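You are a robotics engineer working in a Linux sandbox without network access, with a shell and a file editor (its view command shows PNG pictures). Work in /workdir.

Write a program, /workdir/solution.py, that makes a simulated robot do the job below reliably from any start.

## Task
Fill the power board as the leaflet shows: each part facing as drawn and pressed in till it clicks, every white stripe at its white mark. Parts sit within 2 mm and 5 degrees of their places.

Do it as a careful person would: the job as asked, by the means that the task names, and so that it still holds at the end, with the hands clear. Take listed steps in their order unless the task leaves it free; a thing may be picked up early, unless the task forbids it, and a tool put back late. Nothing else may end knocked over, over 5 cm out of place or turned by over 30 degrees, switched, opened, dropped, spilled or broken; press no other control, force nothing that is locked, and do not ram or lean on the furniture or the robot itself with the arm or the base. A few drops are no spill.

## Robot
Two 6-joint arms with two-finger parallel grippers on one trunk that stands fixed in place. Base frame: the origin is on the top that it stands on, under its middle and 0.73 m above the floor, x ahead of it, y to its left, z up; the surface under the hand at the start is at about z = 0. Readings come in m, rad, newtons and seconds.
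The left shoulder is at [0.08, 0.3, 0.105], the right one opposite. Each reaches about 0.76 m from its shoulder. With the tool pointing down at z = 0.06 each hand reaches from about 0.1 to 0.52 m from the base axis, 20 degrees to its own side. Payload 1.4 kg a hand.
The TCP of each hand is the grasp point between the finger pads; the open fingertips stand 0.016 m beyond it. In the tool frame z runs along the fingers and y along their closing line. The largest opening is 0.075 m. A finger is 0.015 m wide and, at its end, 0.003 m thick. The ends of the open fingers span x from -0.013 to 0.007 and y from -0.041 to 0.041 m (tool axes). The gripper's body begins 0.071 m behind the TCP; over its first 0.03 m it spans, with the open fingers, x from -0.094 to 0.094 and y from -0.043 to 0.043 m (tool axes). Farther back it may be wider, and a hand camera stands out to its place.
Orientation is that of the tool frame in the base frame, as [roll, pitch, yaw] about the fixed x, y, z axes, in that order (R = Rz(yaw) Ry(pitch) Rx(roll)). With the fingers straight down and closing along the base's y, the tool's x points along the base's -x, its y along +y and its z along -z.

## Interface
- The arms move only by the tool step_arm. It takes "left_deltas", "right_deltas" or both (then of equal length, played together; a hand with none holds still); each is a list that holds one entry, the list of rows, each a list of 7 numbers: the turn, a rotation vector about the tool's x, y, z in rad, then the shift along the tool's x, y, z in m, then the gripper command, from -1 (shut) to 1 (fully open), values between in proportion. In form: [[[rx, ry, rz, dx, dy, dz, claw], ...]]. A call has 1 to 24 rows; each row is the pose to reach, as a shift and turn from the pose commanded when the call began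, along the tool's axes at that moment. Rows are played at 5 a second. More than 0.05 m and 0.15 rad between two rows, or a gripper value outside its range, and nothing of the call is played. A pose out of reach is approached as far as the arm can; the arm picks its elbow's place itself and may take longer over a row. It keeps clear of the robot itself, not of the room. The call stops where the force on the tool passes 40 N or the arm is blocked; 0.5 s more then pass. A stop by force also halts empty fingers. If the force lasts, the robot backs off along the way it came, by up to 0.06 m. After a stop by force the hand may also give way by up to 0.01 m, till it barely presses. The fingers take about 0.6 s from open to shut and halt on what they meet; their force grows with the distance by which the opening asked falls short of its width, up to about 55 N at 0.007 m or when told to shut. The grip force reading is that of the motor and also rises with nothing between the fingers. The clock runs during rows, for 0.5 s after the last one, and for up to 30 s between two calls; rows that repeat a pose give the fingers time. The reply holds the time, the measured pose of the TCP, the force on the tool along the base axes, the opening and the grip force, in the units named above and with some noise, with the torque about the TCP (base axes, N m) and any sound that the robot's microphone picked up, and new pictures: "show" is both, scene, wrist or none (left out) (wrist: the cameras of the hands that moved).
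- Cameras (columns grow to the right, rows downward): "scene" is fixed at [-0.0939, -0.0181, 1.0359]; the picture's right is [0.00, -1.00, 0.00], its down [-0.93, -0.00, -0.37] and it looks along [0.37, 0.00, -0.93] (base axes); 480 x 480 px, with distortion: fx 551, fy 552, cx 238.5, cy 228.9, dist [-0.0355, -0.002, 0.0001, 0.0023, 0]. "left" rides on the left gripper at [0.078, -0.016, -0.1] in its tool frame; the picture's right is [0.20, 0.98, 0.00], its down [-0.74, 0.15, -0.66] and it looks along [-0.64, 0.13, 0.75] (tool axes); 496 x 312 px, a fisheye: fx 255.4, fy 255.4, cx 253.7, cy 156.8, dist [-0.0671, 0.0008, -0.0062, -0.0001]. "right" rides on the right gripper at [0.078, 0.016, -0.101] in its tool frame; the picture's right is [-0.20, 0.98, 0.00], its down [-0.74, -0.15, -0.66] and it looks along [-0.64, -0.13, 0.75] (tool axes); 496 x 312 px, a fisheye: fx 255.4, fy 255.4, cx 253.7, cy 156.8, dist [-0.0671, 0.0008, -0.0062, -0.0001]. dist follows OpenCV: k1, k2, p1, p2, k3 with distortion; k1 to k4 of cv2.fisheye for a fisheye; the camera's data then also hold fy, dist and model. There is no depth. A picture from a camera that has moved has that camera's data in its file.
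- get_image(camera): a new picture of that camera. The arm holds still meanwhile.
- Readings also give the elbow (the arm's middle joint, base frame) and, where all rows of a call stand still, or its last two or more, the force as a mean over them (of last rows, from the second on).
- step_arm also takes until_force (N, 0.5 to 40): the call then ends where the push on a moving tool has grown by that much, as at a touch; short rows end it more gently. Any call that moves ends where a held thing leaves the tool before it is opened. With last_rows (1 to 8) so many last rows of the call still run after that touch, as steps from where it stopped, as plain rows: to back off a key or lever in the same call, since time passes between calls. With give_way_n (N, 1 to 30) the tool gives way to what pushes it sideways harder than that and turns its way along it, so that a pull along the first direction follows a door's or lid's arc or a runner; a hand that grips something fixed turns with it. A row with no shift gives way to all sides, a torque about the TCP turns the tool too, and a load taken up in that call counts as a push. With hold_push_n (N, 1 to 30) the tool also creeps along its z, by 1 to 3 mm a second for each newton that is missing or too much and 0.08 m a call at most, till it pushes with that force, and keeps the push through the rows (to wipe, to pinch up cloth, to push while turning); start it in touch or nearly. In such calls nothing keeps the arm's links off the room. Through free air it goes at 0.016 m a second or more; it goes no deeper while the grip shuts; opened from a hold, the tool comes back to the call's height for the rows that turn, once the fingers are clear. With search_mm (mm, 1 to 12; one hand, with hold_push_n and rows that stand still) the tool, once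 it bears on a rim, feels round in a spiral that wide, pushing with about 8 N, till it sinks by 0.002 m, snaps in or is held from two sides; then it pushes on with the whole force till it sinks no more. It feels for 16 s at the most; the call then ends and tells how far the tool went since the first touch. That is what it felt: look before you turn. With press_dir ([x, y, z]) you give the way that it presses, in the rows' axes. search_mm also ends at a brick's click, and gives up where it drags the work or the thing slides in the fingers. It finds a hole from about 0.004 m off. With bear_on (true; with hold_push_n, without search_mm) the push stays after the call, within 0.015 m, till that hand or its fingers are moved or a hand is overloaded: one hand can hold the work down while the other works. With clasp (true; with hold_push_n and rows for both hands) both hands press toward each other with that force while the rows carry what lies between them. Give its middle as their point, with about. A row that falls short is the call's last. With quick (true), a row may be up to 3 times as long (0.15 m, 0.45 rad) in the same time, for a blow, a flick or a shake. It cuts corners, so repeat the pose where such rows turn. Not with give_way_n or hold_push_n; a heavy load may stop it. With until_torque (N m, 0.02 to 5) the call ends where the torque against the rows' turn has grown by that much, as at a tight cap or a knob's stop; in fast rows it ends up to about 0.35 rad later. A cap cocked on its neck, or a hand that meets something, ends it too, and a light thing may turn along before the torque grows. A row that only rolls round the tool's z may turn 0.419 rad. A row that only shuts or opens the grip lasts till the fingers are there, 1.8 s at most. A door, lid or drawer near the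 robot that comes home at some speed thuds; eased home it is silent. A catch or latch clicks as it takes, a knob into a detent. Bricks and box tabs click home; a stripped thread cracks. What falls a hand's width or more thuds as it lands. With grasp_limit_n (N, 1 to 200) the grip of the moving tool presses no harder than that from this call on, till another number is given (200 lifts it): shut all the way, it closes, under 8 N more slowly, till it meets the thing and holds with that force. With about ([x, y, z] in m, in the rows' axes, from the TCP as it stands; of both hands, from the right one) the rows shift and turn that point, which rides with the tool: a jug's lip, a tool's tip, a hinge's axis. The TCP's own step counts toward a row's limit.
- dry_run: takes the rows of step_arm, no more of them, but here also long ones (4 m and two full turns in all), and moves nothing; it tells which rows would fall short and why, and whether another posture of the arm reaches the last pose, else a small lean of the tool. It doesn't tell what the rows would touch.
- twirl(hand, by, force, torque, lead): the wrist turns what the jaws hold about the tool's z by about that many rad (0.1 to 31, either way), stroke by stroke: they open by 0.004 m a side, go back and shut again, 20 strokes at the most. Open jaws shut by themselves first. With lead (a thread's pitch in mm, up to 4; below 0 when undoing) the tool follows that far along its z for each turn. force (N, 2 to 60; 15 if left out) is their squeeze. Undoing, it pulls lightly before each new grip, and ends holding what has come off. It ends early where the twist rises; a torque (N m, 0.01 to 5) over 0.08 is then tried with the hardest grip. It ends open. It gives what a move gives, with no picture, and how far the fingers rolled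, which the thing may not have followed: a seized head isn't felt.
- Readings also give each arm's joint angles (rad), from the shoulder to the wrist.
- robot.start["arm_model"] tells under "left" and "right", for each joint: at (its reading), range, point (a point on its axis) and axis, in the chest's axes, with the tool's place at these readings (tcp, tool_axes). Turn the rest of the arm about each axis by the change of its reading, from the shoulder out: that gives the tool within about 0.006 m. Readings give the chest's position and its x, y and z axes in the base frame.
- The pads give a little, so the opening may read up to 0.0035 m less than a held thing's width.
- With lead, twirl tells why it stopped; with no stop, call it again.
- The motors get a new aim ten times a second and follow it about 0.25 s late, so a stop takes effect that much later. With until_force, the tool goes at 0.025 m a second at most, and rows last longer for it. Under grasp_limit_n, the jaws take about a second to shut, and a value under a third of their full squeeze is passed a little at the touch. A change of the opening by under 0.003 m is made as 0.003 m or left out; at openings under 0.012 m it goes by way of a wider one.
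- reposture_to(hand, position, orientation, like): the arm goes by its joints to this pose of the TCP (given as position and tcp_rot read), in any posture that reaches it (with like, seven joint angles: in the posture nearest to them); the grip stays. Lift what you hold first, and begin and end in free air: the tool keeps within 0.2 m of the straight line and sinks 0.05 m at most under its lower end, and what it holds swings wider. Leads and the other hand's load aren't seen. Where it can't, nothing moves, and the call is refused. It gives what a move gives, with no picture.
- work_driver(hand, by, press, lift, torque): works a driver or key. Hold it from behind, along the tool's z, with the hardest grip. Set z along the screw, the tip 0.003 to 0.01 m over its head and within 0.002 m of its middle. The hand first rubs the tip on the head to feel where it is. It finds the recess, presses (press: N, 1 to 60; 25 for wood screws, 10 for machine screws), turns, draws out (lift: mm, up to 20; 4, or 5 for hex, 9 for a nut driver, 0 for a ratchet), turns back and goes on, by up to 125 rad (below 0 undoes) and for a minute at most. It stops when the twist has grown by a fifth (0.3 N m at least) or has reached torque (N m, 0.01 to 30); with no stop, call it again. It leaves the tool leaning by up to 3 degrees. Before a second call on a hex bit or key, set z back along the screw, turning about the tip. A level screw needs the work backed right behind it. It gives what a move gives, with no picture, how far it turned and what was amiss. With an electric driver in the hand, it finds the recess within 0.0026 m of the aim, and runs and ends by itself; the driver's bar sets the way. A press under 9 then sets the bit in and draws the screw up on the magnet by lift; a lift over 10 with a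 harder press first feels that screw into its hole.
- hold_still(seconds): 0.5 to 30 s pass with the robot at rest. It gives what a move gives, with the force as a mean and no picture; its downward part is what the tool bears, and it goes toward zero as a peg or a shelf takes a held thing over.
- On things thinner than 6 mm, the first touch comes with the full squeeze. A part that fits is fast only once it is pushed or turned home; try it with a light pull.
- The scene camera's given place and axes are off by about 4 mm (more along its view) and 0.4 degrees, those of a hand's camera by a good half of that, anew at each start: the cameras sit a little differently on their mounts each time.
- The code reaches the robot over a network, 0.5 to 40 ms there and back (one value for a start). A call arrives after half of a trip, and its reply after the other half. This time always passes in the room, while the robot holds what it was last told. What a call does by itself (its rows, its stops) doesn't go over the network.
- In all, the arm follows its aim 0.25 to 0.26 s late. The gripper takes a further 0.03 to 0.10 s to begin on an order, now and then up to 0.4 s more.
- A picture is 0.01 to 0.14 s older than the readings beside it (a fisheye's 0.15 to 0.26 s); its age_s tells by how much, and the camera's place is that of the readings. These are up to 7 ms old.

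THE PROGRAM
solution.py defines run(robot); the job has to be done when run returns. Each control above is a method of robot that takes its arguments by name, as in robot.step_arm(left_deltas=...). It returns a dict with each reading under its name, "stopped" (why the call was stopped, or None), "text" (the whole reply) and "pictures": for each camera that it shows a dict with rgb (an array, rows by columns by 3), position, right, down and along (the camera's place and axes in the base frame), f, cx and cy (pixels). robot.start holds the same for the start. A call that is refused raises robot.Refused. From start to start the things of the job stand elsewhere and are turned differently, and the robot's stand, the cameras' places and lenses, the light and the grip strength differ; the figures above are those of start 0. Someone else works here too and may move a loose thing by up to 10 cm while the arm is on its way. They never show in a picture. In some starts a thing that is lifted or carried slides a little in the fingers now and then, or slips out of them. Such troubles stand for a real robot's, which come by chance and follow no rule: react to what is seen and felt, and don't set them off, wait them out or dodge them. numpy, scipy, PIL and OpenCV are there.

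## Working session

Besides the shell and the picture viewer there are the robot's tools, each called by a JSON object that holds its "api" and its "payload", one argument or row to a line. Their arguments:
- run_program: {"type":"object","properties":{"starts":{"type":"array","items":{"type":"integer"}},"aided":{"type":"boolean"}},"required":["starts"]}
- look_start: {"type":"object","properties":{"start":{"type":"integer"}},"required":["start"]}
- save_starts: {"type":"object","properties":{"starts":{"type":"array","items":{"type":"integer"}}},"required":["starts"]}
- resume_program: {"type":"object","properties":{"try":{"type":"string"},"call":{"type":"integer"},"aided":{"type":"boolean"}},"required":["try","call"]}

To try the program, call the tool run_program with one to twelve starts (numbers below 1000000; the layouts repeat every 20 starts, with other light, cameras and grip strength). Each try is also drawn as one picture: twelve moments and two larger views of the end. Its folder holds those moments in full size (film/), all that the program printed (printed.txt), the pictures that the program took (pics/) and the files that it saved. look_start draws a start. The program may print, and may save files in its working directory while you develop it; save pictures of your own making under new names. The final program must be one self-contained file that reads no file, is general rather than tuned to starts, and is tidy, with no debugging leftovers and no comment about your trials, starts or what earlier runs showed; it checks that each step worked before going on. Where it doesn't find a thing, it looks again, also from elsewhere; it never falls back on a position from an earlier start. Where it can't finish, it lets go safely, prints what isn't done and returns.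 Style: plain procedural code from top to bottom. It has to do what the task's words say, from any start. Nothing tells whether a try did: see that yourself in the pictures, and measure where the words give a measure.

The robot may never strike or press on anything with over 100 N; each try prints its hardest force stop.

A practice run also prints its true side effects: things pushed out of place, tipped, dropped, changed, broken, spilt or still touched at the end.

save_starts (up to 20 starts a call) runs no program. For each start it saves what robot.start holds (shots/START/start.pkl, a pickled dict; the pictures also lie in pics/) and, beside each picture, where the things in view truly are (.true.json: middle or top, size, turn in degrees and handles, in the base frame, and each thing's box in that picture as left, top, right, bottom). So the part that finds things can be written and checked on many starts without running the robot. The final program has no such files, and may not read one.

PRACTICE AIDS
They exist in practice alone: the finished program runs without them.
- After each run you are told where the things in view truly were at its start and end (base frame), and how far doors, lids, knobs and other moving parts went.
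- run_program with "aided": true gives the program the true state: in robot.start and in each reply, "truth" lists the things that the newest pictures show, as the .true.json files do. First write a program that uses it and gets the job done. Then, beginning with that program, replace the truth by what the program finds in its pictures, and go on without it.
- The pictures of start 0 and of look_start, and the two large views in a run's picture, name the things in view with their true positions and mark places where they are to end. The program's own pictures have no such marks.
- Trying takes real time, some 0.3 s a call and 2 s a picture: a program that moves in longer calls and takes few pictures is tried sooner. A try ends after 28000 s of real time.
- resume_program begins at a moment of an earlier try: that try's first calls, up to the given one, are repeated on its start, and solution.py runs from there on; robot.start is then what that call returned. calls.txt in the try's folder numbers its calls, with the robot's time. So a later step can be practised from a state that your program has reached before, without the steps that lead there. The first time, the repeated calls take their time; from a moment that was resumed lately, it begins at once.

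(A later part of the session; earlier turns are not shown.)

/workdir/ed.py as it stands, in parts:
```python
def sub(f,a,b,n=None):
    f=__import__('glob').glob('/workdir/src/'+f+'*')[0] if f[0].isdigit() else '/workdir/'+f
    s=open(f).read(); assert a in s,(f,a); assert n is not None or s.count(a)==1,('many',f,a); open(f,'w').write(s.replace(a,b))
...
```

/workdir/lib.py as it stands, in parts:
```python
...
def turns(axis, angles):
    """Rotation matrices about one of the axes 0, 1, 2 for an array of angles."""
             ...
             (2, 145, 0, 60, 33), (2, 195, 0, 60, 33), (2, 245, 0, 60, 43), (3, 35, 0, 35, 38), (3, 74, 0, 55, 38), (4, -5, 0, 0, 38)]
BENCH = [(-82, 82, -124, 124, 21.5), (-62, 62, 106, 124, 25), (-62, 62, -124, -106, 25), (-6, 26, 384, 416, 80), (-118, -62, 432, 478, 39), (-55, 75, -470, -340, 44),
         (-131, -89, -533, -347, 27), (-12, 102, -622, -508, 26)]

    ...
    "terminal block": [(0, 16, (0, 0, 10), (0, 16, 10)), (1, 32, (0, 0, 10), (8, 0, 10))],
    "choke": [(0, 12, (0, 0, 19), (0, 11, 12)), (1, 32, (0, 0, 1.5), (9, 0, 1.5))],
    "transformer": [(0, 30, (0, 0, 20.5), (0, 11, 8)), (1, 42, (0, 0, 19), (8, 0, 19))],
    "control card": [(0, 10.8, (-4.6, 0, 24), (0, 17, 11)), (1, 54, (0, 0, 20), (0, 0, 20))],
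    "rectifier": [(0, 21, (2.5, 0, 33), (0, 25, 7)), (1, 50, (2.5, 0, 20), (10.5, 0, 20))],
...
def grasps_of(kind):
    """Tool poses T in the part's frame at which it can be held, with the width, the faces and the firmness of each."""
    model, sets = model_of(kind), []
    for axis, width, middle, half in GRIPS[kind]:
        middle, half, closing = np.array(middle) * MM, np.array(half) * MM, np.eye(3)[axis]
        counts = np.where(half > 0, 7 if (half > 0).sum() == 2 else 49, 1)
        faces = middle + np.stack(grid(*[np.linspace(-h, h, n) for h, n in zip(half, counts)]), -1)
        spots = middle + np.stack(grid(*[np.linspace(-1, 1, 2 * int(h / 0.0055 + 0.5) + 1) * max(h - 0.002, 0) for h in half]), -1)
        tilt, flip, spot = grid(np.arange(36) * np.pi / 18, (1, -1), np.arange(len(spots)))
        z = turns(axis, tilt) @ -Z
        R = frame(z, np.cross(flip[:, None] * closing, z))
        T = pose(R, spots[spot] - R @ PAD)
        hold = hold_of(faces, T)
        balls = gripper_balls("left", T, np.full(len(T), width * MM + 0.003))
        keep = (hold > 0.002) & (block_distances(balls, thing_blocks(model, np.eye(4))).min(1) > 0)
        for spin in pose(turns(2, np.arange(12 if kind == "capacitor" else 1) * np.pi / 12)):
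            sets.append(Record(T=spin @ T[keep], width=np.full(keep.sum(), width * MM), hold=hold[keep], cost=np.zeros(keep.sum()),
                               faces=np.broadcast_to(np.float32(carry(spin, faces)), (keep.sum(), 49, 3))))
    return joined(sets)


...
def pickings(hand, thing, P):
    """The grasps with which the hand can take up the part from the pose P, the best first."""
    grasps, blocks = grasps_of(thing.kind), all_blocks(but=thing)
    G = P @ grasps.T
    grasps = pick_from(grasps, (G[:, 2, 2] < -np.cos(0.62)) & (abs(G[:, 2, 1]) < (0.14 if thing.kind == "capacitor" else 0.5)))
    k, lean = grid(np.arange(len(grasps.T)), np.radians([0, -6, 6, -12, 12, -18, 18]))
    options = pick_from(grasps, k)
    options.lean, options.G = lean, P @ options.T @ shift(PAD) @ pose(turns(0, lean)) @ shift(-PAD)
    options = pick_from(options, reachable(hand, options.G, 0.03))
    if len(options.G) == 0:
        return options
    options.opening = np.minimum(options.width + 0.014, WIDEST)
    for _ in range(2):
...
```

```bash
cd /workdir; cat dev.py solution.py; cat ed.py build.py fake.py
```

```text
from lib import *
import lib,pickle,time
np.set_printoptions(precision=4,suppress=True,linewidth=200)
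def down(yaw=0,t=0,s=0,roll=0): return turn([0,0,yaw])@turn([s,0,0])@frame([np.sin(t),0,-np.cos(t)],np.array([-np.cos(t),0,-np.sin(t)]))@turn([0,0,roll])
def okq(q,m=.06): return ((q>LIMITS[:,0]+m)&(q<LIMITS[:,1]-m)).all(-1)
LOG=[]
def snap(h,tag=None):
    v=look(h); d=dict(vars(v)); d['rgb']=v.rgb.astype(np.uint8); d.pop('free'); d.pop('grey'); d['tag']=tag; d['board']=board_pose()
    d['tools']={k:true_tool(k) for k in HANDS}; d['widths']={k:now.reading[k+'_width'] for k in HANDS}; d['qs']={k:taut_joints(k) for k in HANDS}
    LOG.append(d); return v
def save(): pickle.dump(dict(log=LOG,errors=now.errors,mount=now.mount,truth=now.robot.start.get('truth'),sights=[vars(s) for s in now.sights]),open('log.pkl','wb'))
def goto(h,G):
    ok=travel(h,joints_for(h,G))
    if not ok: print('NO WAY',h,G[:3,3])
    return ok
def park(h): return goto(h,pose(down(SIDE[h]*.3,.3),[.30,.42*SIDE[h],.17]))
def start(robot,n=5):
    begin(robot)
    tr={x['name']:x for x in robot.start['truth']}
    c=np.array(tr['gas nozzle']['centre'])-[.01,.4,0] if 'gas nozzle' in tr else np.array(tr['fan housing']['centre'])-[.01,-.405,0]
    now.first_errors[:2]=c[:2]
    now.unseen=[block(np.eye(4),(50,-700,0),(600,700,50))]
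    rng=np.random.default_rng(1)
    for h in HANDS: park(h)
    for h in HANDS:
        s=SIDE[h];Gs=[]
        for roll in np.linspace(-1.3,1.3,n):
          for _ in range(3000):
            hd=np.arctan2(c[1]-.3*s,c[0]-.06)
            R=down(hd,rng.uniform(-.1,.6),rng.uniform(-.5,.5),roll+rng.uniform(-.3,.3))
            a=R@[-.4,0,.91]
            if a[2]>-.7: continue
            G=pose(R,np.r_[c[:2],.02]-a*rng.uniform(.2,.28)-R@[.078,0,-.1])
            if okq(joints_for(h,G),.1) and free(h,G)>.02: Gs.append(G); break
        for G in Gs:
            goto(h,G); v=snap(h,'cal'); print(h[0],v.marks,end=' ')
        park(h)
    print((now.errors*1000).round().astype(int).tolist())
def free(h,G): return clearance(h,joints_for(h,G),all_blocks(),body_balls(OTHER[h],true_joints(OTHER[h])))
def views_of(h,target,rng,d0,d1,n=4000,room=.012,off=(.1,.45)):
    hd=np.arctan2(target[1]-.3*SIDE[h],target[0]-.06)
    R=turns(2,hd+np.zeros(n))@turns(0,rng.uniform(-1,1,n))@turns(1,-rng.uniform(-.6,1.2,n))@down()@turns(2,rng.uniform(-2,2,n))
    a=(R@camera_mount(h)[:3,:3]@unit(np.c_[rng.uniform(-.3,.3,n),-rng.uniform(*off,n),np.ones(n)])[...,None])[...,0]
    eye=target-a*rng.uniform(d0,d1,n)[:,None]
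    G=pose(R,eye-R@camera_mount(h)[:3,3])
    ok=okq(joints_for(h,G),.08); G,a=G[ok],a[ok]
    if len(G)==0: return G,a
    ok=free(h,G)>room
    return G[ok],a[ok]
TRACE=open('trace.txt','w') if 'runs' in __import__('os').getcwd() else None
_play=lib.play
def trace(*a):
    if TRACE: print(*a,file=TRACE,flush=True)
def said(r): return [l for l in r['text'].split('\n') if l and not l.startswith(('t:','left_','right_','chest','left joints','right joints'))]
PLAYS=[]
def play(aims,opening=None,**o):
    t=_play(aims,opening,**o); r=now.reading
    PLAYS.append(dict(aims=aims,r={k:v for k,v in r.items() if k not in('pictures','truth','text')}))
    trace(r['t'],t or '',said(r) or '',{k:v for k,v in o.items() if k not in('quick','press_dir')} or '',*[f"{h[0]} p{(true_tool(h)[:3,3]*1000).round(1).tolist()} e{((now.aim[h]-read_joints(h))*1000).round().astype(int).tolist()} f{r[h+'_ft_force']} w{r[h+'_width']*1000:.1f} g{r[h+'_gripper_force']}".replace(', ',',') for h in aims])
    return t
lib.play=play

KIND={'striped capacitor':'capacitor','board relay':'relay','ring choke':'choke','finned rectifier':'rectifier','board transformer':'transformer','terminal block':'terminal block','cartridge fuse':'fuse','control card':'control card','pink parts pad':'pink pad','grey parts pad':'grey pad'}
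def true_pose(t):
    k=KIND[t['name']]; m=model_of(k)
    R=turn(np.radians(t['yaw'])*Z)@turn(np.radians(t['tilt'])*X)@turn((0 if k=='capacitor' else np.pi/2)*Z)
    if k=='fuse': R=turn(np.radians(t['yaw']+90)*Z)
    if 'pad' in k: return pose(R,[*t['centre'][:2],0])
    return pose(R,np.array(t['centre'])-R@m.middle)
def true_board(T):
    tr={x['name']:x for x in T}
    c=np.array(tr['gas nozzle']['centre'])-[.01,.4,0] if 'gas nozzle' in tr else np.array(tr['fan housing']['centre'])-[.01,-.405,0]
    return shift([c[0],c[1],BOARD_TOP])
def true_things(T):
    B=true_board(T); out=[Record(kind=KIND[t['name']],model=model_of(KIND[t['name']]),pose=inverse(B)@true_pose(t),hand=None,place=None,failures=[]) for t in T if t['name'] in KIND]
    for k,y in (('pink pad',.205),('grey pad',-.205)):
        if not any(t.kind==k for t in out): out.append(Record(kind=k,model=model_of(k),pose=shift([0,y,-BOARD_TOP]),hand=None,place=None,failures=[]))
    return out

import inspect,os
FITS=[]
_refit=lib.refit
def refit(view,thing,angles,shifts):
    start=pose_in(view,thing); score,P=_refit(view,thing,angles,shifts); tag='/'.join(f.function for f in inspect.stack()[1:3])
    FITS.append(dict(rgb=view.rgb.astype(np.uint8),lens=view.lens,camera=view.camera,kind=thing.kind,start=start,P=P,score=score,tag=tag,t=now.reading['t'],hand=view.hand,marks=getattr(view,'marks',0),board=board_pose(),tool=tool_in(view,view.hand) if view.hand!='scene' else None))
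    g=gap(start,P); trace(f"  fit#{len(FITS)-1} {tag} {thing.kind} s{score:.2f} m{getattr(view,'marks',0)} turn{np.degrees(g[:3]).round(1).tolist()} shift{(g[3:]*1000).round(1).tolist()}".replace(', ',','))
    return score,P
lib.refit=refit
def save_fits(): pickle.dump(FITS,open('fits.pkl','wb')); pickle.dump(dict(plays=PLAYS,moves=now.moves,errors=now.errors),open('plays.pkl','wb'))
_settle=lib.settle; _glide=lib.glide
def say_miss(hand,G):
    g=gap(true_tool(hand),G); return f"{np.degrees(g[:3]).round(1).tolist()}{(g[3:]*1000).round(1).tolist()}".replace(', ',',')
def settle(hand,G,*a,**k):
    m=say_miss(hand,G); n=len(PLAYS); r=_settle(hand,G,*a,**k); trace('  settle',m,'->',say_miss(hand,G),len(PLAYS)-n); return r
lib.settle=settle
def off(thing,place,P=None):
    P=pose_of(thing) if P is None else P
    g=min((gap(place_pose(place)@s,P) for s in likenesses(thing.kind)),key=lambda g:np.linalg.norm(g[:3]))
    return f"turn{np.degrees(g[:3]).round(1).tolist()} shift{((P[:3,3]-place_pose(place)[:3,3])*1000).round(1).tolist()}".replace(', ',',')
import sys; sys.path.insert(0,'/workdir')
from dev import *
import dev
def stroke(h,G,tip,rise,need):
    q=joints_for(h,G); J=jacobian(h,q,shift(tip))
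    w=now.chance.normal(size=(600,3))*need*1.3*(need>0)
    dq=np.linalg.solve(J,np.c_[w,np.tile([0,0,rise],(600,1))].T).T
    return dq[(np.minimum(abs(dq)/(need+1e-9)/[.6,1,1,1,1,1],1).min(1)-np.linalg.norm(w,axis=1)*6).argmax()]
def run(robot):
    start(robot,3); now.unseen=[]; rng=np.random.default_rng(0); out=[]
    try:
     for h in HANDS:
      grip(h,0.002)
      for spot,tilt,roll in (([-.03,.06,0],.15,.7),([.03,-.01,0],.25,-.9)):
        c=carry(board_pose(),np.array(spot)); hd=np.arctan2(c[1]-.3*SIDE[h],c[0]-.06)
        G=pose(down(hd,tilt,0,roll),c)@shift(-.016*Z)
        if not okq(joints_for(h,G),.1) or not reach(h,shift(.04*Z)@G): continue
        look(h); glide(h,shift(.008*Z)@G)
        for mode,need,n in (('arc',.018,3),('flow',.018,6),('fast',.018,3),('plain',0,4),('slow',.012,10)):
            dq=stroke(h,G,c,.004 if mode=='arc' else .010,need); way=-np.sign(dq); q0=joints_for(h,G)
            ld,lb=leads(h,q0,way)+way*BACKLASH,leads(h,q0,-way)-way*BACKLASH
            for k in range(8):
                o=np.r_[rng.uniform(-1,1,2),0]*MM; q=joints_for(h,shift(o)@G); q=q-joint_errors(h,q)
                if mode=='arc':
                    up=np.array([0,-.003/np.hypot(*(c-shoulder(h))[:2]),0,0,0,0]); hv=q+up+ld; e=hv-up*3; e[1]+=leads(h,q0,np.ones(6))[1]-ld[1]
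                    rows=[q+up+dq+lb]*2+[*np.linspace(hv+dq,hv,4),hv,hv,*np.linspace(hv,e,4)[1:]]
                else: rows=[q+dq+lb]*3+[q+s*dq+ld for s in np.linspace(1,-.6,n+1)[1:]]
                lib.play({h:rows+rows[-1:]}); v=look(h); T=tool_in(v,h)
                out.append(dict(key=(h,spot[0],mode),o=o,dq=dq,cam=(T@shift(.016*Z))[:3,3]-c,kin=(true_tool(h)@shift(.016*Z))[:3,3]-c,rot=turn_vector(T[:3,:3]@G[:3,:3].T),f=now.reading[h+'_ft_force'],m=v.marks,q=q0))
        glide(h,shift(.04*Z)@G)
    finally: pickle.dump(out,open('rep.pkl','wb'))
def sub(f,a,b,n=None):
    f=__import__('glob').glob('/workdir/src/'+f+'*')[0] if f[0].isdigit() else '/workdir/'+f
    s=open(f).read(); assert a in s,(f,a); assert n is not None or s.count(a)==1,('many',f,a); open(f,'w').write(s.replace(a,b))
def swap(f,name,new):
    import re
    f=__import__('glob').glob('/workdir/src/'+f+'*')[0]; s=open(f).read()
    m=re.search(r'^(@cache\n)?def '+name+r'\(.*?(?=\n\n\n|\Z)',s,re.S|re.M); assert m,name
    tail=s[m.end():]; new=new.strip('\n')
    open(f,'w').write(s[:m.start()]+new+(tail if new and tail else '\n' if new else tail.lstrip('\n')))
import glob,sys
s=''.join(open(f).read() for f in sorted(glob.glob('/workdir/src/*.py')))
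open('/workdir/lib.py','w').write(s)
from lib import *
import pickle,json,glob
class Robot:
    class Refused(Exception): pass
    def __init__(s,n):
        st=pickle.load(open(f'/workdir/shots/{n}/start.pkl','rb')); st['truth']=json.load(open(glob.glob(f'/workdir/shots/{n}/pics/*scene*.true.json')[0]))['things']
        s.start=st; s.r=dict(st); s.r['stopped']=None; s.r['text']='';s.r['t']=0.
        s.G={h:pose(Rotation.from_euler('xyz',st[h+'_tcp_rot']).as_matrix(),st[h+'_position']) for h in HANDS}
    def put(s,h,G):
        s.G[h]=G; q=joints_for(h,now.base[h]@G); s.r[h+'_joint angles']=[*q[:2],0,*q[2:]]; s.r[h+'_position']=G[:3,3]; s.r[h+'_tcp_rot']=Rotation.from_matrix(G[:3,:3]).as_euler('xyz')
    def step_arm(s,**k):
        for h in HANDS:
            if h+'_deltas' in k:
                rows=np.array(k[h+'_deltas'][0]); Ms=[np.eye(4)]+[nudge(r[:6]) for r in rows]
                d=np.array([gap(a,b) for a,b in zip(Ms,Ms[1:])]); n=np.c_[np.linalg.norm(d[:,:3],axis=1),np.linalg.norm(d[:,3:],axis=1)]
                f=3 if k.get('quick') else 1
                if not (n.max(0)<[.15*f,.05*f]).all(): raise s.Refused(str(n))
                s.put(h,s.G[h]@Ms[-1]); s.r[h+'_width']=(rows[-1][6]+1)*.0375 if rows[-1][6]>-1 else s.shut(h)
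        s.r['t']+=len(rows)*.2+.5
        return dict(s.r)
    def shut(s,h):
        import inspect
        for f in inspect.stack():
            L=f.frame.f_locals
            if f.function=='pick': return float(L['grasp'].width)
            if f.function=='hand_over' and h==L['taker']: return float(L['pair'].take.width)
        return s.r[h+'_width']
    def reposture_to(s,hand,position,orientation):
        s.put(hand,pose(Rotation.from_euler('xyz',orientation).as_matrix(),position)); s.r['t']+=1; return dict(s.r)
    def hold_still(s,seconds): return dict(s.r)
    def get_image(s,camera):
        p=dict(s.start['pictures'][camera]); p['rgb']=p['rgb']*0+100
        return dict(pictures={camera:p},truth=s.start['truth'])
if __name__=='__main__':
    import sys,solution,os,time
    os.makedirs('/tmp/x_start'+sys.argv[1],exist_ok=True); os.chdir('/tmp/x_start'+sys.argv[1]); r=Robot(int(sys.argv[1])); t=time.time(); solution.run(r); print('sim',r.r['t'],'cpu',time.time()-t)
```

View /workdir/start0/pics/000_scene.png

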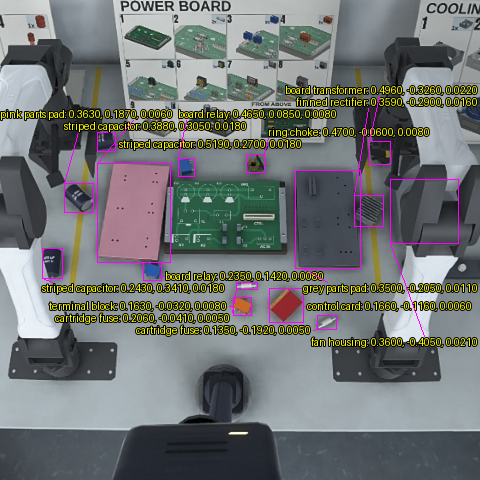

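```bash
cd /workdir; cat t13.py; cat plan1.py; cat show.py fv.py tr.sh; cat exp_insert.py; du -sh runs; df -h /workdir | tail -1
```

```text
from lib import *
import pickle,show
C=[]
for s in (0,5,8,19):
    L=pickle.load(open(f'runs/009_start{s}/log.pkl','rb'))
    for i,d in enumerate(L['log']):
        cam=inverse(d['board'])@d['camera']; e=cam[:3,3]
        for corner in ((-78,-115),(-78,115),(78,115),(78,-115),(-78,0),(78,0)):
            p=np.r_[corner,-10]*MM; px=project(d['lens'],carry(inverse(cam),p)); dist=np.linalg.norm(e-p)
            out=(e-p)[:2]@unit(np.array(corner)/[78,115])/dist
            if 50<px[0]<446 and 30<px[1]<190 and d['marks']>=10: C.append((dist/(out+.01) if out>0 else 9,s,i,corner,px,d,cam))
C.sort(key=lambda c:c[0]); ims=[]; used=set()
for c in C:
    if (c[1],c[2]) in used or len(ims)>=6: continue
    used.add((c[1],c[2])); d=c[5]; k=3; M=np.array([[-k,0,k*(c[4][0]+66)],[0,-k,k*(c[4][1]+50)]])
    im=cv2.warpAffine(d['rgb'],M,(400,300),flags=cv2.INTER_CUBIC); im=(255*(im/255)**.6).astype(np.uint8)
    for (X_,Y_,z),col in (((75,110,0),(255,0,0)),((82,124,-21),(0,255,255))):
        t=np.linspace(-1,1,40); pts=np.concatenate([np.c_[t*X_,0*t+s*Y_,0*t+z] for s in (1,-1)]+[np.c_[0*t+s*X_,t*Y_,0*t+z] for s in (1,-1)])*MM
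        for q in project(d['lens'],carry(inverse(c[6]),pts))@M[:,:2].T+M[:,2]: cv2.circle(im,np.round(q).clip(-9,999).astype(int),1,col,-1)
    cv2.putText(im,f'{c[1]} {c[2]} {c[3]}',(2,12),0,.45,(255,255,0)); ims.append(im)
show.sheet(ims,3,'a')
from dev import *
import fake,sys,json,glob
def all_truth(s):
    seen={}
    for f in glob.glob(f'shots/{s}/pics/*.true.json'):
        for t in json.load(open(f))['things']: seen[(t['name'],tuple(t['centre']))]=t
    return list(seen.values())
def setup(s):
    r=fake.Robot(s); begin(r); T=all_truth(s); e=now.errors.copy(); e[:3]=true_board(T)[:3,3]; set_errors(e); now.things=true_things(T)
    for t in now.things:
        if t.kind=='capacitor': c=middle_of(t); R=pose_of(t)[:3,:3]@turn(0*Z); t.pose=inverse(board_pose())@pose(R,c-R@t.model.middle)
if __name__=='__main__':
  for s in map(int,sys.argv[1:]):
    setup(s); out=[]; t0=time.process_time()
    for place,(kind,_) in enumerate(PLACES):
        ths=[t for t in now.things if t.kind==kind and t.place is None]
        if not ths: out.append(kind[:3]+'?'); continue
        ways=[(w.cost,h,i,w) for i,th in enumerate(ths) for h in HANDS if (w:=way_on(h,th,place,pickings(h,th,pose_of(th))))]
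        if ways:
            c,h,i,w=min(ways); th=ths[i]; out.append(f"{kind[:3]}:{h[0]}{'d' if w.take is None else '' if hasattr(w.take,'same') else '2'}{c:.0f}")
        else: th=ths[0]; out.append(f"{kind[:3]}:NONE{[len(pickings(h,th,pose_of(th)).T) for h in HANDS]}{(middle_of(th)*1000).round().astype(int).tolist()}".replace(' ',''))
        th.place=place; th.pose=inverse(board_pose())@place_pose(place)
    print(s,(board_pose()[:2,3]*100).round(),*out,'cpu %.0f'%(time.process_time()-t0),flush=True)
import cv2,numpy as np
def sheet(ims,cols,name,scale=1,flip=False):
    ims=[np.ascontiguousarray(np.clip(i,0,255).astype(np.uint8)[::-1,::-1] if flip else np.clip(i,0,255).astype(np.uint8)) for i in ims]
    ims=[cv2.resize(i,None,fx=scale,fy=scale,interpolation=cv2.INTER_CUBIC) if scale!=1 else i for i in ims]
    h=max(i.shape[0] for i in ims);w=max(i.shape[1] for i in ims)
    out=np.zeros((h*((len(ims)+cols-1)//cols),w*cols,3),np.uint8)
    for k,i in enumerate(ims): out[k//cols*h:k//cols*h+i.shape[0],k%cols*w:k%cols*w+i.shape[1]]=i
    cv2.imwrite('/workdir/v/'+name+'.png',out[...,::-1])
# python fv.py RUNDIR i j k ...  : crops of logged fits
from lib import *
import pickle,sys,show,glob
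def crop(f,size=300,full=False):
    m=model_of(f['kind']); C=inverse(f['camera'])
    px=project(f['lens'],carry(C@f['P'],m.corners)); c=(px.min(0)+px.max(0))/2; h=max(np.ptp(px,axis=0).max()/2*1.5,30)
    if full: c,h=np.array([248,156]),200
    k=size/(2*h); M=np.array([[-k,0,k*(c[0]+h)],[0,-k,k*(c[1]+h)]])
    im=cv2.warpAffine(f['rgb'],M,(size,size),flags=cv2.INTER_CUBIC); im=(255*(im/255)**.75).astype(np.uint8)
    sh=showing_edges(m,inverse(C@f['P'])[:3,3])
    for q in project(f['lens'],carry(C@f['P'],m.edge[sh]))@M[:,:2].T+M[:,2]: cv2.circle(im,np.round(q).clip(-9,999).astype(int),1,(0,255,0),-1)
    return im
if __name__=='__main__':
    ims=[]; full=False
    for a in sys.argv[1:]:
        if a=='full': full=True
        elif '_' in a: F=pickle.load(open(glob.glob('runs/'+a.replace('_','_start'))[0]+'/fits.pkl','rb'))
        else:
            for i in (range(int(a.split('-')[0]),int(a.split('-')[1])+1) if '-' in a else [int(a)]):
                if i>=len(F): break
                im=crop(F[i],400 if full else 240,full); cv2.putText(im,f"{i} {F[i]['tag'][-14:]} {F[i]['score']:.2f}",(2,12),0,.42,(255,255,0)); ims.append(im)
    show.sheet(ims,3 if full else 5,'a')
#!/bin/bash
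# tr.sh RUN_START 'from' 'to' [width]
sed -n "/$2/,/$3/p" /workdir/runs/${1/_/_start}/trace.txt | sed -E "s/the commanded pose is now the measured one//; s/ g[0-9.]+\$//; s/ +/ /g; s/(left|right) tool went since the first touch/went/; s/hold_look/hl/; s/turn\[/t[/; s/shift\[/s[/" | cut -c1-${4:-170}
import sys; sys.path.insert(0,'/workdir')
from dev import *
def insert(hand,thing,place,fit):
    target=inverse(board_pose())@fit.G@inverse(fit.T)
    G=board_pose()@target@inverse(thing.pose)
    if not reach(hand,pose_over(hand,shift(.01*Z)@G,Z,all_blocks())): print('no way to insert'); return
    up={'fuse':.010,'control card':.0075}.get(thing.kind,.005); rng=np.random.default_rng(0)
    G=line_up(hand,thing,shift((up+.004)*Z)@target); hold_look(hand,.03,.001)
    G=board_pose()@shift((up+.004)*Z)@target@inverse(thing.pose)
    def where(): return (pose_of(thing)[:3,3]-place_pose(place)[:3,3])*1000
    def say(): return ','.join(f'{x:.1f}' for x in where())
    out=open('peck.txt','a'); print(thing.kind,hand,true_joints(hand).round(2),file=out)
    for k in range(16):
        o=np.r_[rng.uniform(-1.5,1.5,2),0]*MM*(k<14)
        glide(hand,shift(o+.004*Z)@G,.005,0); glide(hand,shift(o)@G,.003,0); settle(hand,shift(o)@G,.0006,(.03,.03,.05,1,1,.1),3); txt=f'aim {o[0]*1000:.1f},{o[1]*1000:.1f} hover {say()}'
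        glide(hand,shift(-.009*Z)@true_tool(hand),.003,0,free=False); txt+=f' land {say()} f{now.reading[hand+"_ft_force"][2]:.0f}'
        if where()[2]>up*1000-2:
            a0=now.aim[hand].copy(); q=true_joints(hand); J=jacobian(hand,q,shift(pose_of(thing)[:3,3])); F=(1.2,1.8,2.6)[k%3]; txt+=f' wig{F}'
            for half in range(4):
                play({hand:[a0+J[3:].T@[F*np.cos(a),F*np.sin(a),0]/STIFFNESS for a in (np.arange(1,4)+3*half)*np.pi/6]}); txt+=' '+say()
                if where()[2]<up*1000-2.5: break
            play({hand:[a0]})
        print(txt,file=out,flush=True)
        if k>=14 and where()[2]<up*1000-2: break
    for n in (4,8,12,16,20,24,28):
        stop=push(hand,pose_of(thing)[:3,3],-n*Z,2); s=said(now.reading)
        print('push',n,off(thing,place),now.reading[hand+'_ft_force'],s,file=out,flush=True)
        if stop or s: break
    print(thing.kind,n,s); push(hand,pose_of(thing)[:3,3],-.1*Z,2); print('relaxed',off(thing,place),file=out,flush=True)
    let_go(hand,width_of(hand)+.008); glide(hand,true_tool(hand)@shift(-.04*Z))
    thing.pose=inverse(board_pose())@refit(look(hand),thing,.03,.001)[1]; trace('END',off(thing,place)); print(' end',off(thing,place))
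def run(robot):
    start(robot,4); now.unseen=[]
    now.things=true_things(robot.start['truth'])
    for t in now.things: t.pose=inverse(board_pose())@shift(board_pose()[:3,3]-true_board(robot.start['truth'])[:3,3])@true_board(robot.start['truth'])@t.pose
    n=int(os.getcwd().split('start')[-1])
    try:
      for place in {0:(2,9),5:(0,4),8:(5,6),19:(7,8)}[n]:
        kind=PLACES[place][0]; plans=[]
        if kind=='capacitor':
            th=[t for t in now.things if t.kind==kind][2]; c=middle_of(th); Gs,a=views_of('left',c,np.random.default_rng(0),.15,.2,room=.03); reach('left',Gs[a[:,2].argmin()])
            v=look('left'); v.depth=depth_image(v,v.balls,blocks_in(v,th)); t0=time.process_time(); sc,P=locate([v],kind,c*[1,1,0],.008,resting_turns(kind)); print('located',sc,time.process_time()-t0); th.pose=inverse(board_pose())@P
            for t in now.things:
                if t.kind==kind and t is not th: t.place=-1
        for th in now.things:
            if th.kind!=kind or th.place is not None: continue
            for h in HANDS:
                pk=pickings(h,th,pose_of(th))
                if not len(pk.T): continue
                if kind=='fuse':
                    ft=fittings(h,th,place,varied(pk,20))
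                    if len(ft.T): g=pick_from(pk,np.argmin(abs(pk.T-ft.T[0]).sum((1,2)))); plans.append((ft.cost[0]+g.cost,h,th,g,None))
                else:
                    b=best_pair(h,th,pk,fittings(OTHER[h],th,place,grasps_of(kind)))
                    if b: plans.append((b.cost,h,th,b.give,b))
        if not plans: print(kind,'no plan'); continue
        _,h,th,g,b=min(plans,key=lambda p:p[0]); trace('PLAN',kind,h)
        if not pick(h,th,g): print(kind,'pick failed'); continue
        if b:
            if not hand_over(h,th,b): print('hand over failed'); break
            h=OTHER[h]
        cur=Record(T=inverse(th.pose)[None],width=np.array([width_of(h)]),hold=np.array([.005]))
        ft=fittings(h,th,place,cur)
        if not len(ft.T): print('no fitting'); break
        insert(h,th,place,pick_from(ft,0)); th.place=place
    finally: save_fits()
831M	runs
/dev/vda        252G  2.5G   79G   4% /
```

```bash
cd /workdir; cat > /tmp/e.py <<'E'
from ed import *
sub('25','''BENCH = [(-82, 82, -124, 124, 21.5), (-62, 62, 106, 124, 25), (-62, 62, -124, -106, 25), (-6, 26, 384, 416, 80), (-118, -62, 432, 478, 39), (-55, 75, -470, -340, 44),
         (-131, -89, -533, -347, 27), (-12, 102, -622, -508, 26)]''','''BENCH = [(-79, 79, -121, 121, 14), (-75.5, 75.5, -111, 111, 21.5), (-61, 61, 106, 121, 25), (-61, 61, -121, -106, 25),
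         (-6, 26, 384, 416, 80), (-118, -62, 432, 478, 39), (-55, 75, -470, -340, 44), (-131, -89, -533, -347, 27), (-12, 102, -622, -508, 26)]''')
sub('50','''(1, 54, (0, 0, 20), (0, 0, 20))],''','''(1, 54, (0, 0, 20), (0, 0, 20)), (2, 40, (0, 0, 20), (0, 26, 0))],''')
sub('50','''(1, 32, (0, 0, 1.5), (9, 0, 1.5))],''','''(1, 32, (0, 0, 1.5), (9, 0, 1.5)), (1, 29.2, (0, 0, 18.3), (5, 0, 0))],''')
sub('50','''z = turns(axis, tilt) @ -Z''','''z = turns(axis, tilt) @ -(X if axis == 2 else Z)''')
sub('50','''-np.cos(0.62))''','''-np.cos(0.85))''')
E
PYTHONPATH=. python /tmp/e.py; python build.py; (python plan1.py 1 8 11 13 2 3 > /tmp/a.txt &  python plan1.py 19 12 16 9 15 18 > /tmp/b.txt; wait); cat /tmp/a.txt /tmp/b.txt
```

```text
1 [ 35. -20.] fus:rd3 fus:rd6 rel:l6 rel:r10 ter:r211 cho:r11 tra:r6 con:r211 rec:r211 cap:l5 cap:l6 cap:r211 cpu 23
8 [35.  0.] fus:rd3 fus:rd3 rel:r5 rel:l7 ter:r20 cho:l9 tra:r6 con:r5 rec:l6 cap:r5 cap:l7 cap:l6 cpu 24
11 [35. 10.] fus:rd3 fus:rd3 rel:r6 rel:l7 ter:l6 cho:r6 tra:r6 con:l6 rec:r6 cap:l211 cap:l8 cap:l211 cpu 25
13 [35.  0.] fus:rd3 fus:rd3 rel:l6 rel:r6 ter:r7 cho:l6 tra:r6 con:r5 rec:l5 cap:l6 cap:l7 cap:l18 cpu 28
2 [30.  5.] fus:rd3 fus:NONE[0,0][222,181,5] rel:l6 rel:l7 ter:r6 cho:r6 tra:r6 con:r6 rec:l7 cap:l7 cap:l7 cap:l9 cpu 25
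3 [35. 10.] fus:ld3 fus:NONE[0,0][276,-35,5] rel:l8 rel:l8 ter:l5 cho:r7 tra:r6 con:r6 rec:r6 cap:r5 cap:l8 cap:l7 cpu 19
19 [35. 10.] fus:rd5 fus:rd7 rel:r7 rel:l7 ter:r7 cho:l7 tra:r6 con:l5 rec:r5 cap:r8 cap:l8 cap:l8 cpu 26
12 [ 35. -10.] fus:rd3 fus:NONE[0,0][265,83,5] rel:r5 rel:r6 ter:NONE[0,0][150,-311,8] cho:l7 tra:r7 con:r8 rec:r211 cap:l5 cap:l6 cap:l7 cpu 16
16 [ 35. -20.] fus:rd9 fus:NONE[0,0][138,-349,5] rel:l5 rel:r8 ter:r212 cho:r13 tra:r17 con:r211 rec:r212 cap:l5 cap:l6 cap:l10 cpu 23
9 [35.  0.] fus:rd3 fus:ld3 rel:l6 rel:l8 ter:r6 cho:NONE[0,0][253,-53,8] tra:r5 con:l6 rec:r6 cap:r5 cap:r7 cap:l6 cpu 18
15 [35. 10.] fus:rd3 fus:rd3 rel:l8 rel:l217 ter:l6 cho:l7 tra:r5 con:r6 rec:r6 cap:r8 cap:l9 cap:NONE[0,0][154,318,18] cpu 23
18 [35. 20.] fus:ld3 fus:ld3 rel:r6 rel:l212 ter:r6 cho? tra:r7 con:r6 rec:r7 cap:l211 cap:NONE[547,0][161,376,18] cap:NONE[0,0][512,182,17] cpu 23
```

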